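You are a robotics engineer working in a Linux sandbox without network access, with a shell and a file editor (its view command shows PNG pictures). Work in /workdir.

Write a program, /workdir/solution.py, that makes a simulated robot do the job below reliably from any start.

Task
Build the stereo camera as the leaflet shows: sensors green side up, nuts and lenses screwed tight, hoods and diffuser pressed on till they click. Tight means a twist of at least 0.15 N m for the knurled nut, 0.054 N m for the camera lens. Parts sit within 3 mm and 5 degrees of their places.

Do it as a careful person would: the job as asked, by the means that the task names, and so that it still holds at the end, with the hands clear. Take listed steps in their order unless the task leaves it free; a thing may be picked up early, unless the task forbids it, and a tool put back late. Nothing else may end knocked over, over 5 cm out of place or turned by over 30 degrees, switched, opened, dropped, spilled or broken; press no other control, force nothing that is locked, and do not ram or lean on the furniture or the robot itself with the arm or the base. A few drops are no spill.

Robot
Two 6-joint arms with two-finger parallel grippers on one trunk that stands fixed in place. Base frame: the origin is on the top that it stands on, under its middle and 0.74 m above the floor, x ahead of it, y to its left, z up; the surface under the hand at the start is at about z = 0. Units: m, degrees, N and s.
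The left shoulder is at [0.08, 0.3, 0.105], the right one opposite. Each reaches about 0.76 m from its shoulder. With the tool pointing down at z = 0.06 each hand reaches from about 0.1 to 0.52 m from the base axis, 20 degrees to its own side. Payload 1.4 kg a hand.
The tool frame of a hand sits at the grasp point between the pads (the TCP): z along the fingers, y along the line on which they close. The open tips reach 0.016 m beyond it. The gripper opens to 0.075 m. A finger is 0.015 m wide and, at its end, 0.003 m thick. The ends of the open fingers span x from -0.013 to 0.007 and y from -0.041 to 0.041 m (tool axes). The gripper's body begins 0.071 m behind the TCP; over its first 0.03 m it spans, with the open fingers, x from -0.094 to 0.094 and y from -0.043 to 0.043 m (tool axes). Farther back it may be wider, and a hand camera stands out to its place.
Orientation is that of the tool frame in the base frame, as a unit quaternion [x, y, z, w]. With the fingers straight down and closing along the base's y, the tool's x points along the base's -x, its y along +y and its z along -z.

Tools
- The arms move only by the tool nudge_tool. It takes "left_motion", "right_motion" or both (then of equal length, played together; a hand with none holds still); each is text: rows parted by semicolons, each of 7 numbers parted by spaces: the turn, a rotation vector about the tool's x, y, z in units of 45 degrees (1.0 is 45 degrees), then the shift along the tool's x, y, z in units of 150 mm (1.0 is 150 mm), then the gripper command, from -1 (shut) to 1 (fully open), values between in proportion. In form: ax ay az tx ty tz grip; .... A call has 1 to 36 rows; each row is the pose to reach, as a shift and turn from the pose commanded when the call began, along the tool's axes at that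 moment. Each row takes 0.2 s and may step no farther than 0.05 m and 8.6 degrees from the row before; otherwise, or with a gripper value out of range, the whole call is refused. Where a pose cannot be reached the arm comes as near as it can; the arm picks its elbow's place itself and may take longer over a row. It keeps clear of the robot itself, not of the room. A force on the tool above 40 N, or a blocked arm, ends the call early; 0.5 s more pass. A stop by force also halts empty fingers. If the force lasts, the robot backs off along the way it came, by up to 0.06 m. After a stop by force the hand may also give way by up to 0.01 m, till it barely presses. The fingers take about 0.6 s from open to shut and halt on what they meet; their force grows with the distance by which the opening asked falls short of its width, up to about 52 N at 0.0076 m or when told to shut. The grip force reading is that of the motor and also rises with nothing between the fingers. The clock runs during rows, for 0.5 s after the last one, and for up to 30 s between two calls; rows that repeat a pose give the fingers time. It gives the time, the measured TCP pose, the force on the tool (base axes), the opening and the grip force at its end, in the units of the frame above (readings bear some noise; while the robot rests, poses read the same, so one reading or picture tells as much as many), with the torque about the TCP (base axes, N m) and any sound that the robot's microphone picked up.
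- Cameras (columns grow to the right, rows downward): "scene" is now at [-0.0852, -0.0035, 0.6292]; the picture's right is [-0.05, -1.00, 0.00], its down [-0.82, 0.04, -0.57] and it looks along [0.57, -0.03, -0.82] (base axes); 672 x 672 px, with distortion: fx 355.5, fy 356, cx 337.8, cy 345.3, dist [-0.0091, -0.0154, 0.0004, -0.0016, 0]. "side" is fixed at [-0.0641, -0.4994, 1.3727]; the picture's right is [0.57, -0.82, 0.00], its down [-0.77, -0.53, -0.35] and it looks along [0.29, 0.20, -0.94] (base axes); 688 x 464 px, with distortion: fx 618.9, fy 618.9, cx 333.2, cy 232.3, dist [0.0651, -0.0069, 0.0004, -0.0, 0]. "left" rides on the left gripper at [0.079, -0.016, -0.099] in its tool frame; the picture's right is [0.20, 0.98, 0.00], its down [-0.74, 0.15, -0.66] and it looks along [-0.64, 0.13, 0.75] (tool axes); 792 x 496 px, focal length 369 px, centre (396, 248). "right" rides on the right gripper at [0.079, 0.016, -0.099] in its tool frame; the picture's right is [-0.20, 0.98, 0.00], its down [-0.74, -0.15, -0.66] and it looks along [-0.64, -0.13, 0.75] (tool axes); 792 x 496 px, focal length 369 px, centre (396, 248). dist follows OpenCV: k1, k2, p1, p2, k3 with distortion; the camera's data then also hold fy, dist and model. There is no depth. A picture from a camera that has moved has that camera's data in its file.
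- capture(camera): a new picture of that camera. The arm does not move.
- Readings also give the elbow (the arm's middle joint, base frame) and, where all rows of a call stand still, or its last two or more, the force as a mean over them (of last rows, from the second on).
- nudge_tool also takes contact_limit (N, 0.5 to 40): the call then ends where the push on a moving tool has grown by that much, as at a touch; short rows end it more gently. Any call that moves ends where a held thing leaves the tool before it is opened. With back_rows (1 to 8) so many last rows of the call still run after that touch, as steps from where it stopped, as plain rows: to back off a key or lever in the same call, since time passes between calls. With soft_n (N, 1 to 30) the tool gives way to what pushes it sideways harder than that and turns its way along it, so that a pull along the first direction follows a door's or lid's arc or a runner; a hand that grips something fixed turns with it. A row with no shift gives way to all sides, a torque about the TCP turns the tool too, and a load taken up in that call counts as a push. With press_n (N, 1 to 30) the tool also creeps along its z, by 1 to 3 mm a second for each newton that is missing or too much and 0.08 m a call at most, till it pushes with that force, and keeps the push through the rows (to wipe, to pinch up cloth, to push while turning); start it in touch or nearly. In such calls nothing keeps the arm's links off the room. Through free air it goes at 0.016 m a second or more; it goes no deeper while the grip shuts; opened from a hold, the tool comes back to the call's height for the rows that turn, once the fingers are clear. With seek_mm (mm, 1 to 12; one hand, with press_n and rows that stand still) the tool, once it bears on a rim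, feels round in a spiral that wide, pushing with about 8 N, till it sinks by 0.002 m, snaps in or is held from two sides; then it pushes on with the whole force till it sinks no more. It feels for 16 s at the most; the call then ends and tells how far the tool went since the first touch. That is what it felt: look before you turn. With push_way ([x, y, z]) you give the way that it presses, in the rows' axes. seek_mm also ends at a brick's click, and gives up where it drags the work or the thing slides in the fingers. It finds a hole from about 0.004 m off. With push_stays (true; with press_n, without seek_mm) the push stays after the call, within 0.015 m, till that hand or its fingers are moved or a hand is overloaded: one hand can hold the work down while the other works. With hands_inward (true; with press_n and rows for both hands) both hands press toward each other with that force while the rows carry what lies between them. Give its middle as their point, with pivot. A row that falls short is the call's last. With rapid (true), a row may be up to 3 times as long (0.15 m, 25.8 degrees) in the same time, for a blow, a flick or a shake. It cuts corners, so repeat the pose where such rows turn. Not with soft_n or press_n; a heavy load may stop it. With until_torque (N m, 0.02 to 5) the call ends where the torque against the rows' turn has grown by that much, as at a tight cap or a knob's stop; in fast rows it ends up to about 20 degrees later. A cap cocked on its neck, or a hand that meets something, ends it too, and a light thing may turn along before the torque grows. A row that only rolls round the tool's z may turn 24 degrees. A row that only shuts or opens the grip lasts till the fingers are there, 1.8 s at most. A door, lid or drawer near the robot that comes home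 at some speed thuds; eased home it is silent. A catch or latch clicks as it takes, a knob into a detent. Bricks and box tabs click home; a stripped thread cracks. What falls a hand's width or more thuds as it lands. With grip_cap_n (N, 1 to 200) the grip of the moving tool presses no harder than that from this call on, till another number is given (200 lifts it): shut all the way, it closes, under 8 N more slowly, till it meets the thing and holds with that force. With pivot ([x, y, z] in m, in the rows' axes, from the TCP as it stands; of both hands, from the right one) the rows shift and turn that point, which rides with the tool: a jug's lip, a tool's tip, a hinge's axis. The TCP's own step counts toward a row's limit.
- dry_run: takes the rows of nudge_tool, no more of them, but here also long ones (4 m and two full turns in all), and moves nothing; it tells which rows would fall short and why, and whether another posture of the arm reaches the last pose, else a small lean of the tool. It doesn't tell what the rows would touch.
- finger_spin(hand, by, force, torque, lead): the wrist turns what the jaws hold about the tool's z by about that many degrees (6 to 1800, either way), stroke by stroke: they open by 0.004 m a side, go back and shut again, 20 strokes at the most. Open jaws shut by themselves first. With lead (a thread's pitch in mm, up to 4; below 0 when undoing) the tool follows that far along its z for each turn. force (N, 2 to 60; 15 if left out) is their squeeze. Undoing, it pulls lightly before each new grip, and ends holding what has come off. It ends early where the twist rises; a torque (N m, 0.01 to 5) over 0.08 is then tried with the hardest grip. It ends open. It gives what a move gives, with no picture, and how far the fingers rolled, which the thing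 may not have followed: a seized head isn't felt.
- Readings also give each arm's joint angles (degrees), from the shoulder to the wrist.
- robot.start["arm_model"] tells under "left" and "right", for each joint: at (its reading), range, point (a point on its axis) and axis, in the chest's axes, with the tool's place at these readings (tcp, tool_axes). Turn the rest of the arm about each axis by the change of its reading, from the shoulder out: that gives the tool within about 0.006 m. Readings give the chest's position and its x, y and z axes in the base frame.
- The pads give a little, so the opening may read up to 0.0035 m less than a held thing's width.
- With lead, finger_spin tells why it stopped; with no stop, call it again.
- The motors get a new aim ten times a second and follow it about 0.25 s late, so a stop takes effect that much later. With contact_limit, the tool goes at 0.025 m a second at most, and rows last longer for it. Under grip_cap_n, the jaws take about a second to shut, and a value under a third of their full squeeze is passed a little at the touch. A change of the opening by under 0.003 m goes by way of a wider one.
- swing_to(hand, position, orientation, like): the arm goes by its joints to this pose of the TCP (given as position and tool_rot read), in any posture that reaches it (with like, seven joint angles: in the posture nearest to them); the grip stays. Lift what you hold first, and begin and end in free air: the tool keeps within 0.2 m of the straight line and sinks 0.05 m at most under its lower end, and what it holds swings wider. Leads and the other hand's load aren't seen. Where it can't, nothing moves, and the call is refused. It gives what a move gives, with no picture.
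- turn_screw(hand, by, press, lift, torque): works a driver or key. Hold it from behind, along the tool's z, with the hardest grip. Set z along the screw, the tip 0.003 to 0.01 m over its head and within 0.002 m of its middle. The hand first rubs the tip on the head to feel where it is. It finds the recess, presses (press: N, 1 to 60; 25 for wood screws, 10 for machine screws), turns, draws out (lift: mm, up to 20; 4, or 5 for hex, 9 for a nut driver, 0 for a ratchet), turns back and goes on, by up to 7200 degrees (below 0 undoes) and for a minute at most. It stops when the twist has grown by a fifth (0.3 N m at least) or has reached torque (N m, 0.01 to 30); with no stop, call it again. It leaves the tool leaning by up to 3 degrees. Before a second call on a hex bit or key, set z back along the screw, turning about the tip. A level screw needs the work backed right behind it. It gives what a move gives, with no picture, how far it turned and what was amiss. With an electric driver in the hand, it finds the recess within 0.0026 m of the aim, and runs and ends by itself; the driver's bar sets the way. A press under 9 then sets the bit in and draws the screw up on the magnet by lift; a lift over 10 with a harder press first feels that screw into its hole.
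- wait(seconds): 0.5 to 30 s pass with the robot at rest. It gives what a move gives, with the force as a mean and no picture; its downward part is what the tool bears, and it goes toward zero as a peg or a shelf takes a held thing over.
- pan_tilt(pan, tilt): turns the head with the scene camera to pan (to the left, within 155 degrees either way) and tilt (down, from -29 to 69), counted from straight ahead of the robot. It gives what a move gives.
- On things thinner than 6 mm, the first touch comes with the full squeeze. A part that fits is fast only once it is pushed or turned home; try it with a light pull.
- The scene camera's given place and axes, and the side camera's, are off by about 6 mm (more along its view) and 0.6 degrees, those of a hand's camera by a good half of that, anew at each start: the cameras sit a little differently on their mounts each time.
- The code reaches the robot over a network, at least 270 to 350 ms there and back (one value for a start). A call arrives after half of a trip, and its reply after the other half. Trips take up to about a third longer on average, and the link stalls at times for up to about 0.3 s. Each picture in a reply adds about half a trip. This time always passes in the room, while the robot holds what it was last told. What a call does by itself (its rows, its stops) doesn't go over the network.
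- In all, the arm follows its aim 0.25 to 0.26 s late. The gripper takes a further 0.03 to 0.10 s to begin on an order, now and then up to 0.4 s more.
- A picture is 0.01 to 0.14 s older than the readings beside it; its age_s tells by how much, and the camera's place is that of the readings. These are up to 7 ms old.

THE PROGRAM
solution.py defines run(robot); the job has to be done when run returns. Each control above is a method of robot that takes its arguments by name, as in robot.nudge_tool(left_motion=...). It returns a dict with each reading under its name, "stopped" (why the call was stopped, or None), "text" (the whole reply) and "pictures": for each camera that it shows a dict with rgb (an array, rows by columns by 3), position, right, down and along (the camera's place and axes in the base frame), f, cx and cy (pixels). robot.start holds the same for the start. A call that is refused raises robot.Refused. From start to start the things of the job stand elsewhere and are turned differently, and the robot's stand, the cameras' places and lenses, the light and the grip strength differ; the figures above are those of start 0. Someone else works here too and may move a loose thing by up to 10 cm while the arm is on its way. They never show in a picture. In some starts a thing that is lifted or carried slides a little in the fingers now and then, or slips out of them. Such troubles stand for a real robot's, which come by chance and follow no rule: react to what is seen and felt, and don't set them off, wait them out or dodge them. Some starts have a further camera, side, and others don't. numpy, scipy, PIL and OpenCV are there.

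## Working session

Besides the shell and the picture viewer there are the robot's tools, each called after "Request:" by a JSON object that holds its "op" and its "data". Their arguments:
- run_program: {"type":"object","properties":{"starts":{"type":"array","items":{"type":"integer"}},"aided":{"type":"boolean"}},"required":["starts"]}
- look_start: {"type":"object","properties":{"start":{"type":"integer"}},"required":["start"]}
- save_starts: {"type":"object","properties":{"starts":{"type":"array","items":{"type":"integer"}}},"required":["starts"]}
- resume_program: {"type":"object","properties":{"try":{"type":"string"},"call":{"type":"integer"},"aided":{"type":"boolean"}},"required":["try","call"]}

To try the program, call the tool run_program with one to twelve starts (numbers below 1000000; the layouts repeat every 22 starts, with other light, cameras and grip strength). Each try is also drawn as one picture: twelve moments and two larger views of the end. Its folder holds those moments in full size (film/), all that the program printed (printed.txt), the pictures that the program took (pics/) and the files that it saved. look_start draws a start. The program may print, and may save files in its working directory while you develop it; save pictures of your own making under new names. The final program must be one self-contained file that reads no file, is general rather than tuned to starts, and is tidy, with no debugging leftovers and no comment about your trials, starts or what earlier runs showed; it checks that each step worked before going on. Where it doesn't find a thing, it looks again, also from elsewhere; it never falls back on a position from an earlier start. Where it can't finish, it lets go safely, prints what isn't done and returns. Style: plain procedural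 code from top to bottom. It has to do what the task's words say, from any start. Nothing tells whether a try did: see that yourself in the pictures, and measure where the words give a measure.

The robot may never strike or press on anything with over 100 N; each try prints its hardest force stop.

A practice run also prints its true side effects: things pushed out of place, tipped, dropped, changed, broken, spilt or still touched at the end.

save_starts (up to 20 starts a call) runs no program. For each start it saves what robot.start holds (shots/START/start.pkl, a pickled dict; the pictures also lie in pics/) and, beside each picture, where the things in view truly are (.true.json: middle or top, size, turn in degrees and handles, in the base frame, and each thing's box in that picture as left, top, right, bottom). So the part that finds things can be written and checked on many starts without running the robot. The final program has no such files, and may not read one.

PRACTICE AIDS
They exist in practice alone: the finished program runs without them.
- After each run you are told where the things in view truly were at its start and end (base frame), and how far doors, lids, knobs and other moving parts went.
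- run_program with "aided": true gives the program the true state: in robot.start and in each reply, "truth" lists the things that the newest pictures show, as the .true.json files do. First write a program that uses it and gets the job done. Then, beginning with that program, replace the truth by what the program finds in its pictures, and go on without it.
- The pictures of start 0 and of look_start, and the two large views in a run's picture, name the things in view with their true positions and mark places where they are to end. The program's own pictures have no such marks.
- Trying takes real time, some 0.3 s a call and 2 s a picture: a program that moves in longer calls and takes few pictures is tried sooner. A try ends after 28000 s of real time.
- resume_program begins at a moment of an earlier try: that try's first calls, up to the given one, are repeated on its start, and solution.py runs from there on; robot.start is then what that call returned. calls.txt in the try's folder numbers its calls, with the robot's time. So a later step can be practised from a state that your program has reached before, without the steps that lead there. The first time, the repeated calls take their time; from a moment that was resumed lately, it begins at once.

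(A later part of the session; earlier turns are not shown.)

Request:
{"op": "run_program", "data": {"starts": [300,301,302,303,304,305,306,307,308,309,310,311]}}

```text
start 300: the program ran to its end; ended at 1758 s after 992 calls; force stops 0; side effects: none; picture: runs/042_start300/film.png
truly, at the start (base frame, m): camera back plate middle [0.314, 0.055, 0.027], turned -134.0 degrees; sensor board middle [0.318, 0.399, 0.004], turned -136.0 degrees; light filter middle [0.588, 0.297, 0.016], turned -142.0 degrees; lens holder middle [0.483, 0.153, 0.012], turned -23.0 degrees; brass spacer middle [0.225, 0.299, 0.015], turned 163.0 degrees; sensor board middle [0.424, 0.242, 0.004], turned 122.0 degrees; light filter middle [0.529, 0.252, 0.016], turned -142.0 degrees; lens holder middle [0.493, 0.028, 0.012], turned -91.0 degrees; brass spacer middle [0.684, 0.154, 0.015], turned -118.0 degrees; blue projector middle [0.365, -0.076, 0.023], turned 8.0 degrees; orange front plate middle [0.27, 0.124, 0.019], turned -136.0 degrees; knurled nut middle [0.241, -0.24, 0.008], turned 153.0 degrees; camera lens middle [0.083, -0.111, 0.017], turned -53.0 degrees; lens hood middle [0.28, -0.148, 0.018], turned -50.0 degrees; knurled nut middle [0.439, 0.052, 0.008], turned -9.0 degrees; camera lens middle [0.141, -0.026, 0.017], turned -5.0 degrees
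truly, at the end (base frame, m): camera back plate middle [0.317, 0.053, 0.027], turned -135.0 degrees; sensor board middle [0.275, 0.01, 0.012], turned 46.0 degrees; light filter middle [0.275, 0.01, 0.018], turned 46.0 degrees; brass spacer middle [0.241, -0.025, 0.022], turned 89.0 degrees; sensor board middle [0.359, 0.095, 0.012], turned -135.0 degrees; lens holder middle [0.359, 0.095, 0.032], turned -136.0 degrees; brass spacer middle [0.392, 0.129, 0.022], turned -118.0 degrees; blue projector middle [0.316, 0.052, 0.031], turned -45.0 degrees; orange front plate middle [0.317, 0.052, 0.041], turned 45.0 degrees; knurled nut middle [0.392, 0.13, 0.049], turned 173.0 degrees; camera lens middle [0.359, 0.095, 0.054], turned -67.0 degrees; lens hood middle [0.359, 0.095, 0.06], turned -79.0 degrees; knurled nut middle [0.241, -0.024, 0.049], turned 11.0 degrees; camera lens middle [0.275, 0.01, 0.054], turned -49.0 degrees; lens hood middle [0.275, 0.009, 0.06], turned -64.0 degrees; white diffuser middle [0.316, 0.052, 0.055], turned 91.0 degrees
Setback with the light filter: the fingers did not shut on the light filter as they should
Setback with the lens holder: the lens holder is not clear from close by
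The camera is built.

start 301: the program ran to its end; ended at 1604 s after 873 calls; force stops 0; side effects: none; picture: runs/042_start301/film.png
truly, at the start (base frame, m): camera back plate middle [0.347, 0.211, 0.027], turned -84.0 degrees; sensor board middle [0.428, 0.383, 0.004], turned 36.0 degrees; light filter middle [0.346, 0.554, 0.016], turned -115.0 degrees; lens holder middle [0.434, 0.599, 0.012], turned 67.0 degrees; brass spacer middle [0.134, 0.181, 0.015], turned 12.0 degrees; sensor board middle [0.184, 0.456, 0.004], turned -158.0 degrees; light filter middle [0.315, 0.487, 0.016], turned -115.0 degrees; lens holder middle [0.298, 0.404, 0.012], turned 119.0 degrees; brass spacer middle [0.406, 0.049, 0.015], turned -159.0 degrees; blue projector middle [0.441, 0.226, 0.023], turned 82.0 degrees; orange front plate middle [0.245, 0.22, 0.019], turned -90.0 degrees; knurled nut middle [0.458, 0.123, 0.008], turned 90.0 degrees; camera lens middle [0.169, 0.234, 0.017], turned -112.0 degrees; lens hood middle [0.123, 0.116, 0.018], turned 155.0 degrees; knurled nut middle [0.443, 0.0, 0.008], turned -3.0 degrees; camera lens middle [0.154, -0.132, 0.017], turned 24.0 degrees
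truly, at the end (base frame, m): camera back plate middle [0.345, 0.21, 0.027], turned -86.0 degrees; sensor board middle [0.341, 0.27, 0.012], turned -86.0 degrees; light filter middle [0.341, 0.27, 0.018], turned 94.0 degrees; lens holder middle [0.349, 0.15, 0.032], turned 93.0 degrees; brass spacer middle [0.351, 0.103, 0.022], turned -14.0 degrees; sensor board middle [0.348, 0.15, 0.012], turned 94.0 degrees; light filter middle [0.349, 0.15, 0.018], turned 94.0 degrees; lens holder middle [0.341, 0.27, 0.032], turned 93.0 degrees; brass spacer middle [0.338, 0.318, 0.022], turned -140.0 degrees; blue projector middle [0.345, 0.21, 0.031], turned 93.0 degrees; orange front plate middle [0.345, 0.21, 0.041], turned -86.0 degrees; knurled nut middle [0.338, 0.318, 0.049], turned 127.0 degrees; camera lens middle [0.341, 0.27, 0.054], turned -153.0 degrees; lens hood middle [0.348, 0.15, 0.06], turned 174.0 degrees; knurled nut middle [0.352, 0.102, 0.049], turned 64.0 degrees; camera lens middle [0.349, 0.15, 0.054], turned -2.0 degrees
The camera is built.

start 302: the program ran to its end; ended at 1793 s after 951 calls; force stops 0; side effects: none; picture: runs/042_start302/film.png
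truly, at the start (base frame, m): camera back plate middle [0.312, 0.277, 0.027], turned -93.0 degrees; sensor board middle [0.233, 0.669, 0.004], turned 170.0 degrees; light filter middle [0.293, 0.577, 0.016], turned -122.0 degrees; lens holder middle [0.397, 0.28, 0.012], turned 165.0 degrees; brass spacer middle [0.17, 0.493, 0.015], turned 73.0 degrees; sensor board middle [0.429, 0.429, 0.004], turned 157.0 degrees; light filter middle [0.254, 0.515, 0.016], turned -122.0 degrees; lens holder middle [0.401, 0.601, 0.012], turned 67.0 degrees; brass spacer middle [0.556, 0.594, 0.015], turned -98.0 degrees; blue projector middle [0.373, 0.503, 0.023], turned -143.0 degrees; orange front plate middle [0.193, 0.23, 0.019], turned -97.0 degrees; knurled nut middle [0.094, 0.111, 0.008], turned 35.0 degrees; camera lens middle [0.306, 0.097, 0.017], turned -171.0 degrees; lens hood middle [0.149, 0.022, 0.018], turned 164.0 degrees; knurled nut middle [0.337, -0.126, 0.008], turned 94.0 degrees; camera lens middle [0.421, 0.072, 0.017], turned 83.0 degrees
truly, at the end (base frame, m): camera back plate middle [0.31, 0.278, 0.027], turned -94.0 degrees; sensor board middle [0.307, 0.217, 0.012], turned 86.0 degrees; light filter middle [0.314, 0.338, 0.018], turned -94.0 degrees; lens holder middle [0.306, 0.217, 0.032], turned 85.0 degrees; sensor board middle [0.314, 0.338, 0.012], turned -94.0 degrees; light filter middle [0.306, 0.218, 0.018], turned 86.0 degrees; lens holder middle [0.314, 0.338, 0.032], turned 85.0 degrees; brass spacer middle [0.318, 0.385, 0.022], turned -72.0 degrees; blue projector middle [0.311, 0.278, 0.031], turned 176.0 degrees; orange front plate middle [0.31, 0.278, 0.041], turned 87.0 degrees; knurled nut middle [0.303, 0.17, 0.049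], turned 49.0 degrees; camera lens middle [0.306, 0.217, 0.054], turned 169.0 degrees; lens hood middle [0.307, 0.218, 0.06], turned -140.0 degrees; knurled nut middle [0.317, 0.385, 0.049], turned 126.0 degrees; camera lens middle [0.314, 0.338, 0.054], turned -132.0 degrees; lens hood middle [0.314, 0.338, 0.06], turned -143.0 degrees
The camera is built.

start 303: the program ran to its end; ended at 2554 s after 1453 calls; force stops 0; side effects: none; picture: runs/042_start303/film.png
truly, at the start (base frame, m): camera back plate middle [0.355, -0.085, 0.027], turned -46.0 degrees; sensor board middle [0.38, 0.176, 0.004], turned -153.0 degrees; light filter middle [0.181, 0.082, 0.016], turned -40.0 degrees; lens holder middle [0.38, 0.295, 0.012], turned -125.0 degrees; brass spacer middle [0.187, 0.22, 0.015], turned 112.0 degrees; sensor board middle [0.125, 0.239, 0.004], turned 80.0 degrees; light filter middle [0.238, 0.035, 0.016], turned -40.0 degrees; lens holder middle [0.175, -0.201, 0.012], turned 112.0 degrees; brass spacer middle [0.131, -0.031, 0.015], turned -4.0 degrees; blue projector middle [0.467, -0.242, 0.023], turned 134.0 degrees; orange front plate middle [0.268, -0.121, 0.019], turned -39.0 degrees; knurled nut middle [0.408, 0.024, 0.008], turned 86.0 degrees; camera lens middle [0.511, -0.015, 0.017], turned -159.0 degrees; lens hood middle [0.308, -0.411, 0.018], turned 20.0 degrees; knurled nut middle [0.255, -0.22, 0.008], turned 84.0 degrees; camera lens middle [0.436, -0.04, 0.017], turned 180.0 degrees
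truly, at the end (base frame, m): camera back plate middle [0.351, -0.088, 0.027], turned -49.0 degrees; sensor board middle [0.312, -0.042, 0.012], turned 131.0 degrees; light filter middle [0.39, -0.134, 0.018], turned 130.0 degrees; lens holder middle [0.39, -0.134, 0.032], turned 129.0 degrees; brass spacer middle [0.421, -0.17, 0.022], turned -164.0 degrees; sensor board middle [0.39, -0.134, 0.012], turned -49.0 degrees; light filter middle [0.312, -0.042, 0.018], turned 130.0 degrees; lens holder middle [0.312, -0.042, 0.032], turned 130.0 degrees; brass spacer middle [0.281, -0.006, 0.022], turned 5.0 degrees; orange front plate middle [0.351, -0.087, 0.041], turned -50.0 degrees; knurled nut middle [0.421, -0.17, 0.049], turned 73.0 degrees; camera lens middle [0.39, -0.134, 0.054], turned -136.0 degrees; lens hood middle [0.39, -0.133, 0.06], turned 91.0 degrees; knurled nut middle [0.281, -0.006, 0.049], turned -139.0 degrees; camera lens middle [0.312, -0.042, 0.054], turned -156.0 degrees; lens hood middle [0.312, -0.042, 0.06], turned -126.0 degrees
Setback with the sensor board: the sensor board found no way in
Setback with the sensor board: the sensor board found no way in
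Setback with the lens holder: the lens holder is not clear from close by
Setback with the spacer: the part left the fingers
Setback with the spacer: the part left the fingers
Setback with the hood: the hood found no way in
The camera is built.

start 304: the program ran to its end; ended at 1594 s after 926 calls; force stops 0; side effects: none; picture: runs/042_start304/film.png
truly, at the start (base frame, m): camera back plate middle [0.335, 0.114, 0.027], turned -90.0 degrees; sensor board middle [0.51, 0.379, 0.004], turned -65.0 degrees; light filter middle [0.431, 0.418, 0.016], turned -118.0 degrees; lens holder middle [0.438, 0.522, 0.012], turned 93.0 degrees; brass spacer middle [0.105, 0.12, 0.015], turned 105.0 degrees; sensor board middle [0.433, 0.095, 0.004], turned -73.0 degrees; light filter middle [0.396, 0.353, 0.016], turned -118.0 degrees; lens holder middle [0.279, 0.271, 0.012], turned 8.0 degrees; brass spacer middle [0.145, -0.003, 0.015], turned -102.0 degrees; blue projector middle [0.41, 0.246, 0.023], turned -33.0 degrees; orange front plate middle [0.253, 0.111, 0.019], turned -92.0 degrees; knurled nut middle [0.27, -0.167, 0.008], turned -113.0 degrees; camera lens middle [0.463, 0.004, 0.017], turned 5.0 degrees; lens hood middle [0.466, -0.24, 0.018], turned 44.0 degrees; knurled nut middle [0.117, -0.066, 0.008], turned -125.0 degrees; camera lens middle [0.283, -0.23, 0.017], turned 15.0 degrees
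truly, at the end (base frame, m): camera back plate middle [0.335, 0.113, 0.027], turned -91.0 degrees; sensor board middle [0.333, 0.052, 0.012], turned -91.0 degrees; light filter middle [0.335, 0.173, 0.018], turned 88.0 degrees; lens holder middle [0.334, 0.053, 0.032], turned 88.0 degrees; brass spacer middle [0.336, 0.221, 0.022], turned -165.0 degrees; sensor board middle [0.335, 0.173, 0.012], turned -91.0 degrees; light filter middle [0.334, 0.052, 0.018], turned 89.0 degrees; lens holder middle [0.335, 0.173, 0.032], turned 88.0 degrees; brass spacer middle [0.333, 0.005, 0.022], turned 152.0 degrees; blue projector middle [0.335, 0.113, 0.031], turned -91.0 degrees; orange front plate middle [0.335, 0.113, 0.041], turned -91.0 degrees; knurled nut middle [0.333, 0.005, 0.049], turned -7.0 degrees; camera lens middle [0.335, 0.173, 0.054], turned 17.0 degrees; lens hood middle [0.334, 0.053, 0.06], turned 102.0 degrees; knurled nut middle [0.336, 0.221, 0.049], turned -91.0 degrees; camera lens middle [0.334, 0.053, 0.054], turned 122.0 degrees
The camera is built.

start 305: the program ran to its end; ended at 1743 s after 1011 calls; force stops 0; side effects: none; picture: runs/042_start305/film.png
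truly, at the start (base frame, m): camera back plate middle [0.389, -0.137, 0.027], turned -50.0 degrees; sensor board middle [0.183, -0.249, 0.004], turned 155.0 degrees; light filter middle [0.234, 0.22, 0.016], turned -73.0 degrees; lens holder middle [0.156, -0.017, 0.012], turned -66.0 degrees; brass spacer middle [0.206, -0.044, 0.015], turned -92.0 degrees; sensor board middle [0.083, -0.166, 0.004], turned -162.0 degrees; light filter middle [0.256, 0.149, 0.016], turned -73.0 degrees; lens holder middle [0.32, 0.072, 0.012], turned 130.0 degrees; brass spacer middle [0.477, 0.012, 0.015], turned 153.0 degrees; blue projector middle [0.395, 0.036, 0.023], turned 25.0 degrees; orange front plate middle [0.301, -0.166, 0.019], turned -45.0 degrees; knurled nut middle [0.147, -0.104, 0.008], turned 91.0 degrees; camera lens middle [0.505, -0.099, 0.017], turned 23.0 degrees; lens hood middle [0.341, -0.302, 0.018], turned -139.0 degrees; knurled nut middle [0.58, -0.09, 0.008], turned -60.0 degrees; camera lens middle [0.557, -0.399, 0.017], turned 40.0 degrees
truly, at the end (base frame, m): camera back plate middle [0.39, -0.138, 0.027], turned -50.0 degrees; sensor board middle [0.351, -0.093, 0.012], turned 130.0 degrees; light filter middle [0.428, -0.185, 0.018], turned 130.0 degrees; lens holder middle [0.352, -0.093, 0.032], turned -51.0 degrees; brass spacer middle [0.32, -0.056, 0.022], turned -84.0 degrees; sensor board middle [0.428, -0.185, 0.012], turned 130.0 degrees; light filter middle [0.351, -0.092, 0.018], turned -50.0 degrees; lens holder middle [0.428, -0.185, 0.032], turned 129.0 degrees; brass spacer middle [0.459, -0.221, 0.022], turned 120.0 degrees; blue projector middle [0.389, -0.138, 0.031], turned 130.0 degrees; orange front plate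 middle [0.389, -0.139, 0.041], turned -50.0 degrees; knurled nut middle [0.321, -0.055, 0.049], turned 145.0 degrees; camera lens middle [0.352, -0.093, 0.054], turned -47.0 degrees; lens hood middle [0.351, -0.093, 0.06], turned -145.0 degrees; knurled nut middle [0.459, -0.222, 0.049], turned -103.0 degrees; camera lens middle [0.428, -0.185, 0.054], turned 93.0 degrees
The camera is built.

start 306: the program ran to its end; ended at 1629 s after 944 calls; force stops 0; side effects: none; picture: runs/042_start306/film.png
truly, at the start (base frame, m): camera back plate middle [0.332, -0.224, 0.027], turned -84.0 degrees; sensor board middle [0.289, 0.191, 0.004], turned 20.0 degrees; light filter middle [0.31, 0.035, 0.016], turned -89.0 degrees; lens holder middle [0.513, -0.211, 0.012], turned -110.0 degrees; brass spacer middle [0.455, -0.129, 0.015], turned 180.0 degrees; sensor board middle [0.485, 0.136, 0.004], turned 6.0 degrees; light filter middle [0.311, -0.039, 0.016], turned -89.0 degrees; lens holder middle [0.318, 0.103, 0.012], turned -86.0 degrees; brass spacer middle [0.44, -0.171, 0.015], turned 81.0 degrees; blue projector middle [0.234, 0.025, 0.023], turned -89.0 degrees; orange front plate middle [0.23, -0.22, 0.019], turned -92.0 degrees; knurled nut middle [0.586, 0.053, 0.008], turned 118.0 degrees; camera lens middle [0.426, -0.247, 0.017], turned 91.0 degrees; lens hood middle [0.221, -0.518, 0.018], turned -167.0 degrees; knurled nut middle [0.466, -0.068, 0.008], turned 54.0 degrees; camera lens middle [0.111, -0.545, 0.017], turned -110.0 degrees
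truly, at the end (base frame, m): camera back plate middle [0.333, -0.225, 0.027], turned -85.0 degrees; sensor board middle [0.338, -0.285, 0.012], turned 95.0 degrees; light filter middle [0.328, -0.165, 0.018], turned -85.0 degrees; lens holder middle [0.327, -0.165, 0.032], turned 94.0 degrees; brass spacer middle [0.342, -0.333, 0.022], turned 78.0 degrees; sensor board middle [0.327, -0.165, 0.012], turned -85.0 degrees; light filter middle [0.338, -0.285, 0.018], turned -85.0 degrees; lens holder middle [0.338, -0.285, 0.032], turned -86.0 degrees; brass spacer middle [0.323, -0.118, 0.022], turned 113.0 degrees; blue projector middle [0.333, -0.225, 0.031], turned -85.0 degrees; orange front plate middle [0.332, -0.226, 0.041], turned -85.0 degrees; knurled nut middle [0.342, -0.332, 0.049], turned 36.0 degrees; camera lens middle [0.327, -0.165, 0.054], turned 108.0 degrees; lens hood middle [0.338, -0.285, 0.06], turned -106.0 degrees; knurled nut middle [0.323, -0.117, 0.049], turned -47.0 degrees; camera lens middle [0.338, -0.285, 0.054], turned -2.0 degrees
The camera is built.

start 307: the program ran to its end; ended at 1644 s after 929 calls; force stops 0; side effects: none; picture: runs/042_start307/film.png
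truly, at the start (base frame, m): camera back plate middle [0.346, 0.257, 0.027], turned -93.0 degrees; sensor board middle [0.607, 0.499, 0.004], turned 151.0 degrees; light filter middle [0.431, 0.545, 0.016], turned -103.0 degrees; lens holder middle [0.147, 0.543, 0.012], turned -145.0 degrees; brass spacer middle [0.482, 0.324, 0.015], turned 99.0 degrees; sensor board middle [0.258, 0.427, 0.004], turned -21.0 degrees; light filter middle [0.415, 0.473, 0.016], turned -103.0 degrees; lens holder middle [0.227, 0.538, 0.012], turned 109.0 degrees; brass spacer middle [0.276, 0.507, 0.015], turned 39.0 degrees; blue projector middle [0.243, 0.053, 0.023], turned 96.0 degrees; orange front plate middle [0.245, 0.231, 0.019], turned -90.0 degrees; knurled nut middle [0.452, 0.367, 0.008], turned 10.0 degrees; camera lens middle [0.218, -0.173, 0.017], turned -133.0 degrees; lens hood middle [0.467, -0.004, 0.018], turned -50.0 degrees; knurled nut middle [0.454, 0.257, 0.008], turned 59.0 degrees; camera lens middle [0.131, -0.072, 0.017], turned -168.0 degrees
truly, at the end (base frame, m): camera back plate middle [0.346, 0.257, 0.027], turned -94.0 degrees; sensor board middle [0.35, 0.317, 0.012], turned -94.0 degrees; light filter middle [0.35, 0.317, 0.018], turned -95.0 degrees; brass spacer middle [0.338, 0.15, 0.022], turned 122.0 degrees; sensor board middle [0.342, 0.197, 0.012], turned -94.0 degrees; light filter middle [0.342, 0.197, 0.018], turned 86.0 degrees; lens holder middle [0.35, 0.317, 0.032], turned 85.0 degrees; brass spacer middle [0.354, 0.365, 0.022], turned -11.0 degrees; blue projector middle [0.347, 0.257, 0.031], turned 86.0 degrees; orange front plate middle [0.346, 0.257, 0.041], turned -94.0 degrees; knurled nut middle [0.354, 0.365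, 0.049], turned -65.0 degrees; camera lens middle [0.35, 0.317, 0.054], turned -29.0 degrees; lens hood middle [0.351, 0.317, 0.06], turned -9.0 degrees; knurled nut middle [0.339, 0.149, 0.049], turned 100.0 degrees; camera lens middle [0.342, 0.198, 0.054], turned -144.0 degrees; lens hood middle [0.342, 0.197, 0.06], turned 149.0 degrees
Setback with the sensor board: the part left the fingers
The camera is built.

start 308: the program ran to its end; ended at 1397 s after 763 calls; force stops 0; side effects: cam nut0 is still touched; picture: runs/042_start308/film.png
truly, at the start (base frame, m): camera back plate middle [0.351, -0.063, 0.027], turned 132.0 degrees; sensor board middle [0.193, -0.148, 0.004], turned 102.0 degrees; light filter middle [0.185, 0.187, 0.016], turned -26.0 degrees; lens holder middle [0.066, 0.143, 0.012], turned -147.0 degrees; brass spacer middle [0.138, -0.166, 0.015], turned 133.0 degrees; sensor board middle [0.331, 0.174, 0.004], turned 141.0 degrees; light filter middle [0.251, 0.155, 0.016], turned -26.0 degrees; lens holder middle [0.201, -0.031, 0.012], turned 110.0 degrees; brass spacer middle [0.433, -0.031, 0.015], turned -70.0 degrees; blue projector middle [0.417, 0.07, 0.023], turned 68.0 degrees; orange front plate middle [0.316, -0.155, 0.019], turned -50.0 degrees; knurled nut middle [0.565, -0.079, 0.008], turned -174.0 degrees; camera lens middle [0.591, -0.467, 0.017], turned -57.0 degrees; lens hood middle [0.489, -0.33, 0.018], turned -67.0 degrees; knurled nut middle [0.381, -0.327, 0.008], turned 139.0 degrees; camera lens middle [0.534, -0.18, 0.017], turned 114.0 degrees
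truly, at the end (base frame, m): camera back plate middle [0.352, -0.061, 0.027], turned 130.0 degrees; sensor board middle [0.391, -0.106, 0.012], turned -49.0 degrees; light filter middle [0.391, -0.106, 0.018], turned -49.0 degrees; lens holder middle [0.391, -0.107, 0.032], turned -50.0 degrees; brass spacer middle [0.422, -0.143, 0.023], turned -178.0 degrees; sensor board middle [0.313, -0.015, 0.012], turned 130.0 degrees; light filter middle [0.313, -0.015, 0.018], turned -50.0 degrees; lens holder middle [0.313, -0.015, 0.032], turned 130.0 degrees; brass spacer middle [0.282, 0.021, 0.023], turned 28.0 degrees; blue projector middle [0.352, -0.061, 0.031], turned -140.0 degrees; orange front plate middle [0.353, -0.061, 0.042], turned 130.0 degrees; knurled nut middle [0.236, -0.446, 0.431], turned 87.0 degrees; camera lens middle [0.591, -0.467, 0.017], turned -57.0 degrees; lens hood middle [0.489, -0.33, 0.018], turned -67.0 degrees; knurled nut middle [0.282, 0.021, 0.05], turned 28.0 degrees; camera lens middle [0.534, -0.18, 0.017], turned 114.0 degrees
Setback with the spacer: the part left the fingers
Setback with the nut: the part left the fingers
Setback with the nut: there is no room to set the part down
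Setback with the nut: there is no room to set the part down
Setback with the nut: there is no room to set the part down
Setback with the nut: there is no room to set the part down
Setback with the nut: there is no room to set the part down
Setback with the nut: there is no room to set the part down
Setback with the nut: there is no room to set the part down
Setback with the nut: there is no room to set the part down
Setback with the nut: there is no room to set the part down
Not done: nut, lens, lens, hood, hood, diffuser

start 309: the program ran to its end; ended at 1551 s after 905 calls; force stops 0; side effects: none; picture: runs/042_start309/film.png
truly, at the start (base frame, m): camera back plate middle [0.35, 0.262, 0.027], turned -90.0 degrees; sensor board middle [0.232, 0.488, 0.004], turned 44.0 degrees; light filter middle [0.398, 0.539, 0.016], turned -102.0 degrees; lens holder middle [0.303, 0.45, 0.012], turned -177.0 degrees; brass spacer middle [0.497, 0.556, 0.015], turned -123.0 degrees; sensor board middle [0.151, 0.337, 0.004], turned 92.0 degrees; light filter middle [0.383, 0.467, 0.016], turned -102.0 degrees; lens holder middle [0.467, 0.461, 0.012], turned -49.0 degrees; brass spacer middle [0.169, 0.399, 0.015], turned -3.0 degrees; blue projector middle [0.409, 0.011, 0.023], turned -19.0 degrees; orange front plate middle [0.264, 0.219, 0.019], turned -84.0 degrees; knurled nut middle [0.161, 0.153, 0.008], turned -71.0 degrees; camera lens middle [0.484, 0.214, 0.017], turned -41.0 degrees; lens hood middle [0.179, 0.245, 0.018], turned -99.0 degrees; knurled nut middle [0.433, 0.171, 0.008], turned -86.0 degrees; camera lens middle [0.408, 0.107, 0.017], turned -87.0 degrees
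truly, at the end (base frame, m): camera back plate middle [0.348, 0.26, 0.027], turned -92.0 degrees; sensor board middle [0.35, 0.32, 0.012], turned 88.0 degrees; light filter middle [0.346, 0.201, 0.018], turned 88.0 degrees; lens holder middle [0.351, 0.32, 0.032], turned -93.0 degrees; brass spacer middle [0.344, 0.153, 0.022], turned 159.0 degrees; sensor board middle [0.346, 0.201, 0.012], turned -92.0 degrees; light filter middle [0.351, 0.32, 0.018], turned -93.0 degrees; lens holder middle [0.346, 0.2, 0.032], turned -94.0 degrees; brass spacer middle [0.353, 0.368, 0.022], turned 54.0 degrees; blue projector middle [0.348, 0.26, 0.031], turned -92.0 degrees; orange front plate middle [0.348, 0.26, 0.041], turned -92.0 degrees; knurled nut middle [0.344, 0.152, 0.049], turned -141.0 degrees; camera lens middle [0.346, 0.2, 0.054], turned -150.0 degrees; lens hood middle [0.35, 0.32, 0.06], turned -132.0 degrees; knurled nut middle [0.353, 0.368, 0.049], turned -20.0 degrees; camera lens middle [0.351, 0.32, 0.054], turned -135.0 degrees
The camera is built.

start 310: the program ran to its end; ended at 1923 s after 1026 calls; force stops 0; side effects: none; picture: runs/042_start310/film.png
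truly, at the start (base frame, m): camera back plate middle [0.341, 0.253, 0.027], turned -87.0 degrees; sensor board middle [0.224, 0.527, 0.004], turned -100.0 degrees; light filter middle [0.308, 0.522, 0.016], turned -99.0 degrees; lens holder middle [0.427, 0.505, 0.012], turned 123.0 degrees; brass spacer middle [0.465, 0.163, 0.015], turned -110.0 degrees; sensor board middle [0.331, 0.634, 0.004], turned -117.0 degrees; light filter middle [0.296, 0.449, 0.016], turned -99.0 degrees; lens holder middle [0.112, 0.424, 0.012], turned -132.0 degrees; brass spacer middle [0.483, 0.593, 0.015], turned -68.0 degrees; blue projector middle [0.479, 0.426, 0.023], turned -87.0 degrees; orange front plate middle [0.239, 0.215, 0.019], turned -91.0 degrees; knurled nut middle [0.587, 0.041, 0.008], turned -78.0 degrees; camera lens middle [0.415, 0.018, 0.017], turned 124.0 degrees; lens hood middle [0.386, -0.166, 0.018], turned -80.0 degrees; knurled nut middle [0.486, 0.219, 0.008], turned 101.0 degrees; camera lens middle [0.285, 0.023, 0.017], turned 5.0 degrees
truly, at the end (base frame, m): camera back plate middle [0.342, 0.256, 0.027], turned -88.0 degrees; sensor board middle [0.344, 0.196, 0.012], turned 92.0 degrees; light filter middle [0.341, 0.316, 0.018], turned -88.0 degrees; lens holder middle [0.34, 0.316, 0.032], turned 93.0 degrees; brass spacer middle [0.339, 0.364, 0.022], turned -109.0 degrees; sensor board middle [0.34, 0.316, 0.012], turned -88.0 degrees; light filter middle [0.344, 0.196, 0.018], turned 92.0 degrees; lens holder middle [0.344, 0.196, 0.032], turned -89.0 degrees; brass spacer middle [0.346, 0.148, 0.022], turned -21.0 degrees; blue projector middle [0.342, 0.256, 0.031], turned -179.0 degrees; orange front plate middle [0.342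, 0.257, 0.041], turned -88.0 degrees; knurled nut middle [0.346, 0.148, 0.049], turned -112.0 degrees; camera lens middle [0.344, 0.196, 0.054], turned 64.0 degrees; lens hood middle [0.344, 0.197, 0.06], turned -16.0 degrees; knurled nut middle [0.339, 0.364, 0.049], turned 155.0 degrees; camera lens middle [0.34, 0.316, 0.054], turned 24.0 degrees
The camera is built.

start 311: the program ran to its end; ended at 1664 s after 962 calls; force stops 0; side effects: none; picture: runs/042_start311/film.png
truly, at the start (base frame, m): camera back plate middle [0.334, 0.262, 0.027], turned -90.0 degrees; sensor board middle [0.22, 0.494, 0.004], turned 36.0 degrees; light filter middle [0.36, 0.535, 0.016], turned -98.0 degrees; lens holder middle [0.156, 0.528, 0.012], turned -32.0 degrees; brass spacer middle [0.38, 0.607, 0.015], turned -54.0 degrees; sensor board middle [0.436, 0.476, 0.004], turned -170.0 degrees; light filter middle [0.35, 0.461, 0.016], turned -98.0 degrees; lens holder middle [0.412, 0.226, 0.012], turned 135.0 degrees; brass spacer middle [0.562, 0.542, 0.015], turned 144.0 degrees; blue projector middle [0.514, 0.489, 0.023], turned 43.0 degrees; orange front plate middle [0.236, 0.212, 0.019], turned -95.0 degrees; knurled nut middle [0.448, 0.366, 0.008], turned -120.0 degrees; camera lens middle [0.449, 0.134, 0.017], turned -165.0 degrees; lens hood middle [0.243, 0.023, 0.018], turned 173.0 degrees; knurled nut middle [0.326, 0.083, 0.008], turned 156.0 degrees; camera lens middle [0.46, -0.123, 0.017], turned -152.0 degrees
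truly, at the end (base frame, m): camera back plate middle [0.339, 0.262, 0.027], turned -90.0 degrees; sensor board middle [0.339, 0.322, 0.012], turned 90.0 degrees; light filter middle [0.339, 0.322, 0.018], turned -90.0 degrees; brass spacer middle [0.339, 0.37, 0.022], turned -39.0 degrees; sensor board middle [0.339, 0.201, 0.012], turned 90.0 degrees; light filter middle [0.339, 0.201, 0.018], turned 90.0 degrees; lens holder middle [0.339, 0.322, 0.032], turned -92.0 degrees; brass spacer middle [0.339, 0.154, 0.022], turned 113.0 degrees; blue projector middle [0.339, 0.262, 0.031], turned -1.0 degrees; orange front plate middle [0.339, 0.261, 0.041], turned -90.0 degrees; knurled nut middle [0.339, 0.154, 0.049], turned 97.0 degrees; camera lens middle [0.339, 0.322, 0.054], turned -122.0 degrees; lens hood middle [0.339, 0.321, 0.06], turned 143.0 degrees; knurled nut middle [0.339, 0.37, 0.049], turned -139.0 degrees; camera lens middle [0.339, 0.202, 0.054], turned -17.0 degrees; lens hood middle [0.339, 0.201, 0.06], turned -128.0 degrees
The camera is built.
```

```bash
cd /workdir; ls; wc -l solution.py src/*.py; ls runs | tail -15; ls runs/042_start308; cat runs/042_start308/printed.txt | head -50
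```

```text
dev
pics
runs
shots
solution.py
src
src_025
src_032
src_037
src_039
src_042
start0
view
  2397 solution.py
   221 src/a_base.py
   110 src/b_parts.py
   206 src/c_edges.py
   116 src/d_motion.py
   136 src/e_views.py
   248 src/f_detect.py
   254 src/g_space.py
   254 src/h_survey.py
   208 src/hb_stray.py
   206 src/i_plan.py
   129 src/j_handle.py
   309 src/l_build.py
  4794 total
039_start133
040_start112
041_start9
042_start300
042_start301
042_start302
042_start303
042_start304
042_start305
042_start306
042_start307
042_start308
042_start309
042_start310
042_start311
calls.txt
film
film.png
pics
printed.txt
solution.py
Setback with the spacer: the part left the fingers
Setback with the nut: the part left the fingers
Setback with the nut: there is no room to set the part down
Setback with the nut: there is no room to set the part down
Setback with the nut: there is no room to set the part down
Setback with the nut: there is no room to set the part down
Setback with the nut: there is no room to set the part down
Setback with the nut: there is no room to set the part down
Setback with the nut: there is no room to set the part down
Setback with the nut: there is no room to set the part down
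Setback with the nut: there is no room to set the part down
Not done: nut, lens, lens, hood, hood, diffuser
```

```bash
cd /workdir; cat src/l_build.py
```

```text
# ---------------------------------------------------------------- building parts in

def find_work(world, view, others=()):
    """The work's pose as a hand's camera sees it from close by."""
    guess, fits = seat_of(world, STEPS[0], 0) @ pose(z=-STEPS[0].home), []
    for shift, search_by in (((0, 0, 0), 10), ((0, 0, 0), 0), ((-3, 0, 0), 0), ((3, 0, 0), 0), ((0, 0, 0), 30)):
        fits.append(fit_shape(view, world.work_kind.shape, guess @ pose(*shift),
                              (4, 4, 1.5, 0.5 * DEG, 0.5 * DEG, 1.5 * DEG), others, search=search_by))
        if fits[-1][1] > 0.8:
            break
    T, support, _ = max(fits, key=lambda fit: fit[1])
    if support < 0.5:
        raise Setback("the work is not where it was")
    known(world, world.work_kind)[0].spot = Record(pose=pose(*T[:2, 3], 0, yaw_of(T)))
    world.work_yaw = yaw_of(T)
    return T


def tool_over(arm, seat, height):
    """The tool's pose that holds its part at a height over a seat."""
    return raised(seat, height) @ inverse(arm.load.pose)


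def offset_from(arm, seat):
    """Where the held part is, counted from a seat."""
    return (tool_pose(arm) @ arm.load.pose - seat)[:3, 3]


def lower(world, arm, seat, height, step):
    play(world, arm, [reading_for(arm, tool_over(arm, seat, height))], step=step)


def line_up(world, arm, step, place):
    """Brings the held part over its seat; returns the pose that it is to have, and how far the arm sags."""
    def measure():
        view = look(world, arm)
        return find_work(world, view, [(step.kind.shape, find_load(arm, view))]) @ pose(place, 0, step.home) @ turned

    for _ in range(3):
        space, held = obstacles(world), arm.load.pose
        cost, turned = best_seat(world, space, arm, step, place, arm.load)
        if cost > 8:
            set_down(world, arm)
            raise NoWay("the part cannot go in as it is held")
        seat = seat_of(world, step, place) @ turned
        first = tool_over(arm, seat, step.lift + 9)
        if step.kind.radius > 50:
            first = min((pose(*aside * seat[:3, 1] + 7 * UP) @ first for aside in (-50, 50)),
                        key=lambda T: strain(space, arm, [T], hull_of(arm, arm.opening)))
        follow(world, arm, go_over(world, arm, [tool_over(arm, seat, 0), first]), step=8)
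        sag, seat = max(0, (arm.command - arm.reading)[2, 3]), measure()
        if np.less(apart(held, arm.load.pose), (2.5, 5 * DEG)).all():
            break
    if step.kind.radius > 50:
        follow(world, arm, [tool_over(arm, seat, step.lift + 9 + sag)], step=8)
        return seat, sag
    follow(world, arm, [tool_over(arm, seat, step.rim + 4 + sag)], step=1.5)
    return measure(), sag


def likeliest_spot(touches, sunk, sight, rise_by):
    """Where the seat most likely is, after touches at which the part sank or did not.

    A picture errs most along its line of sight, and by how much shows in the height at which the work is met.
    """
    grid = np.dstack(np.meshgrid(*[np.arange(-6, 6.1, 0.2)] * 2))
    off = grid - np.clip(0.7 * sight[:2] * rise_by / min(sight[2], -0.5), -2, 2)
    chance = (1 + (length(off) ** 2 - (off @ sight[:2]) ** 2 * 1.2) / 2.5) ** -2.5
    for touch, has_sunk in zip(touches, sunk):
        near = np.exp(-(length(grid - touch[:2]) / 0.8) ** 4)
        chance *= near + 0.001 if has_sunk else 1 - 0.9 * near
    return grid.reshape(-1, 2)[cv2.GaussianBlur(chance, (0, 0), 2).argmax()]


def find_way_in(world, arm, step, seat, sag):
    """Touches down on one spot after another till the held part sinks in; returns the seat as felt."""
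    sight = (seat - tool_pose(arm) @ arm.mount)[:3, 3]
    touches, spot, trim = [], np.zeros(2), np.zeros(2)
    for count in range(16):
        waggle = (count > 4) * (count % 3 - 1) * 0.6 / step.kind.radius if step.kind.period else 0
        wanted = pose(*spot) @ seat @ pose(yaw=waggle)
        aim = pose(*trim) @ wanted
        follow(world, arm, [tool_over(arm, aim, step.rim + 2.5 + sag)], step=1.5)
        settle(world, arm, tool_over(arm, wanted, step.rim + 2.5), within=0.5)
        lower(world, arm, aim, step.rim - 8, 1)
        touches.append(offset_from(arm, seat))
        heights = np.array(touches)[:, 2]
        rim_height = np.percentile(heights, 75)
        sunk = heights < max(rim_height - 1.8, step.rim - 2.7, (step.rim + step.stop) / 2 - 0.5)
        if sunk[-1] or world.clicked:
            return pose(*touches[-1][:2] - spot, np.clip(heights.max() - step.rim, 0, 3)) @ aim
        lower(world, arm, aim, step.rim + 6 + sag, 4)
        trim = np.clip(trim + 0.5 * (spot - touches[-1][:2]), -4, 4)
        spot = likeliest_spot(touches, sunk, sight / length(sight), rim_height - step.rim)
    raise Setback(f"the {step.kind.name} found no way in")


def slide_home(world, arm, step, seat):
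    """Slides the held part down as far as it goes by itself; where it catches, it is eased from side to side."""
    for count in range(14):
        aim = pose(*(count % 7 > 0) * 3 * about(2, 137 * DEG * count)[:2, 0]) @ seat
        if count % 7:
            lower(world, arm, aim, offset_from(arm, seat)[2] + 6, 3)
        lower(world, arm, aim, step.stop - 6, 3)
        if offset_from(arm, seat)[2] < step.stop + 2.5 or world.clicked:
            return pose(*offset_from(arm, seat)[:2]) @ seat if count else seat
        if count % 7 == 6:
            play(world, arm, [arm.command] * 2, press_n=3, seek_mm=3, push_way=list(-arm.command[2, :3]))
            take_aim(world, arm, arm.reading)
            if length(offset_from(arm, seat)[:2]) > 5:
                break
            seat = pose(*offset_from(arm, seat)[:2]) @ seat
    raise Setback(f"the {step.kind.name} stuck on its way in")


def in_seat(world, view, step, place, T):
    """Whether a part that shows at T is in its seat. Pictures tell less along the line of sight."""
    seat = find_work(world, view, [(step.kind.shape, T)]) @ pose(place, 0, step.home + step.stop)
    off, sight = (T - seat)[:3, 3], (T - view.pose)[:3, 3]
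    return (length(np.cross(off, sight)) / length(sight) < 3.3 and length(off) < 7
            and apart(facing_like(step.kind, T, yaw_of(seat)), seat)[1] < 9 * DEG)


def press_home(world, arm, step, seat):
    """Presses the held part down till it clicks. A hood's ends look alike, but only one of them catches."""
    for depth in (8, 12, 17, 24):
        if not world.clicked:
            lower(world, arm, seat, -depth, 1.5)
    is_down = offset_from(arm, seat)[2] < 1.8
    lower(world, arm, seat, -1, 4)
    if not world.clicked:
        arm.load.upside_down = is_down and step.kind.name == "hood"
        raise Setback(f"the {step.kind.name} did not click")


def start_thread(world, arm, step, seat):
    """Gives the held part a first turn, pressing lightly, so that its thread takes."""
    space, hull = obstacles(world), hull_of(arm, arm.load.width + ROOM)
    poses = []
    for angle in np.arange(7.5, 121, 7.5) * DEG:
        T = tool_over(arm, seat @ pose(yaw=-angle), step.stop)
        if strain(space, arm, [T], hull) == np.inf:
            break
        poses.append(reading_for(arm, raised(T, -4)))
    if poses:
        play(world, arm, poses + [raised(poses[-1], 3)])


def insert(world, arm, step, place):
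    """Puts the held part in its seat and lets go of it."""
    world.clicked = False
    seat = slide_home(world, arm, step, find_way_in(world, arm, step, *line_up(world, arm, step, place)))
    if step.fix == "click":
        press_home(world, arm, step, seat)
    else:
        view = look(world, arm)
        if not in_seat(world, view, step, place, find_load(arm, view)):
            raise Setback(f"the {step.kind.name} went down beside its seat")
    if step.fix == "screw":
        start_thread(world, arm, step, seat)
    world.placed = True
    let_go(world, arm)


def seen_in_seat(world, arm, step, place, heights):
    """Looks at a part in its seat; returns the seat's pose and the part's height over it."""
    view, home = look(world, arm), pose(place, 0, step.home)
    seat = find_work(world, view, [(step.kind.shape, raised(seat_of(world, step, place), np.mean(heights)))]) @ home
    sigma = (0.3, 0.3, 3, 0.3 * DEG, 0.3 * DEG, DEG if step.kind.period else 1e-3)
    others = [(world.work_kind.shape, seat @ inverse(home))]
    T, support, _ = max((fit_shape(view, step.kind.shape, raised(seat, z), sigma, others) for z in heights),
                        key=lambda fit: fit[1])
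    if support < 0.35:
        world.placed, world.lost = False, Record(kind=step.kind, pose=seat)
        raise Setback(f"the {step.kind.name} is not in its seat")
    return seat, (inverse(seat) @ T)[2, 3]


def stroke(world, arm, step, tool_at, span, near_home):
    """Turns the gripped part by up to span; returns how far it did, and whether the part has come tight."""
    angles = np.linspace(0, span, 2 + int(span / ((7.5 if near_home else 15) * DEG)))[1:]
    if play(world, arm, [reading_for(arm, tool_at(angle)) for angle in angles],
            until_torque=step.tight / 2, rapid=not near_home):
        return span, arm.torque[2] >= step.tight
    turned = min(np.linspace(0, span, 200), key=lambda angle: apart(tool_at(angle), tool_pose(arm))[1])
    for turned in np.arange(turned, min(turned + 36 * DEG, span + 3 * DEG), 3 * DEG):
        follow(world, arm, [tool_at(turned)] * 3)
        if arm.torque[2] >= step.tight:
            return turned, True
    return turned, False


def screw_in(world, step, place):
    """Turns a part that sits on its thread down, stroke by stroke, till it is tight."""
    plan = plan_strokes(world, obstacles(world, idle=True), step, place)
    arm, seat, height = plan.arm, seat_of(world, step, place), step.stop

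    def tool_at(angle):
        return raised(seat, height) @ pose(yaw=plan.start - angle) @ inverse(plan.load.pose)

    over = raised(tool_at(0), step.kind.height - step.tip + 5)
    follow(world, arm, go_over(world, arm, [tool_at(0), over], plan.load.width + ROOM), step=10)
    seat, height = seen_in_seat(world, arm, step, place, np.arange(0, step.stop + 3, 2))
    follow(world, arm, [tool_at(0)], step=4)
    for _ in range(int(12 * 2 * np.pi / plan.span)):
        seat, height = seen_in_seat(world, arm, step, place, height + np.array([-1.5, 0, 1]))
        follow(world, arm, [tool_at(0)], step=2)
        settle(world, arm, tool_at(0), within=1.5)
        set_opening(world, arm, 0, grip_cap_n=step.squeeze)
        if arm.opening < plan.load.width - 6:
            set_opening(world, arm, plan.load.width + ROOM)
            raise Setback(f"the fingers missed the {step.kind.name}")
        turned, tight = stroke(world, arm, step, tool_at, plan.span, height < 1.8)
        set_opening(world, arm, plan.load.width + ROOM)
        if tight and seen_in_seat(world, arm, step, place, (-1, 0, 1))[1] < 1:
            return
        back = np.linspace(turned, 0, 2 + int(turned / (18 * DEG)))[1:]
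        follow(world, arm, [tool_at(angle) for angle in back], rapid=True)
    raise Setback(f"the {step.kind.name} did not come tight")


def mark_built(world, step, place):
    """Adds a part to the model of the work."""
    before = world.work_kind
    colour = "orange" if step.kind.name == "front plate" else before.colour
    shape = before.shape + shifted(step.kind.shape, place, step.home)
    world.work_kind = kind_of(before.name, colour, shape, period=np.pi)
    for work in known(world, before):
        work.kind = world.work_kind
    world.placed, world.clicked, world.failed = False, False, []
    world.to_do.pop(0)


def build_in(world, step, place):
    """Fetches a part, puts it in its place and makes it fast."""
    while not (world.placed or world.clicked):
        holding = [arm for arm in world.arms.values() if arm.load]
        if holding:
            insert(world, holding[0], step, place)
            if step.fix != "screw":
                seen_in_seat(world, holding[0], step, place, (0, 2))
        else:
            plan = pick(world, step, place)
            if plan.arm.load and not plan.direct:
                set_down(world, plan.arm)
    if step.fix == "screw":
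        screw_in(world, step, place)
    mark_built(world, step, place)


# ---------------------------------------------------------------- the job

def recover(world, setbacks):
    """Looks for a part that was lost, or else at the whole table. A part is tried once more as it is held."""
    lost, world.lost = world.lost, None
    for arm in world.arms.values():
        if arm.load and (world.placed or world.clicked):
            let_go(world, arm)
        elif arm.load and setbacks < 2 and known(world, world.work_kind):
            return
        elif arm.load:
            set_down(world, arm)
    if lost and not world.clicked:
        miss(world, lost.kind, lost.pose)
        if look_near(world, world.missed[-1]):
            return
    for arm in world.arms.values():
        park(world, arm)
    look_round(world)


def stand_down(world):
    """Sets down what a hand still holds, parks the arms and turns the head to the work."""
    for arm in world.arms.values():
        with suppress(Setback, world.robot.Refused):
            if arm.load:
                set_down(world, arm)
    for arm in world.arms.values():
        with suppress(Setback, world.robot.Refused):
            park(world, arm)
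    for work in known(world, world.work_kind):
        world.robot.pan_tilt(pan=np.arctan2(work.spot.pose[1, 3], work.spot.pose[0, 3]) / DEG, tilt=58)


def run(robot):
    """Surveys the table, then builds the parts in, in the leaflet's order; a step that fails is tried again."""
    world, setbacks, upset = new_world(robot), 0, False
    while world.to_do and setbacks < 10:
        world.aim = None
        try:
            if not world.surveyed:
                survey(world)
            elif upset:
                recover(world, setbacks)
            build_in(world, *world.to_do[0])
            setbacks, upset = 0, False
        except (Setback, robot.Refused) as setback:
            print(f"Setback with the {world.to_do[0][0].kind.name}: {setback}")
            upset = not isinstance(setback, NoWay) or bool(world.lost)
            setbacks += 1 if upset else 0.2
            if world.aim and not world.lost:
                world.failed.append(world.aim)
    stand_down(world)
    if world.to_do:
        print("Not done:", ", ".join(step.kind.name for step, _ in world.to_do))
    else:
        print("The camera is built.")
```

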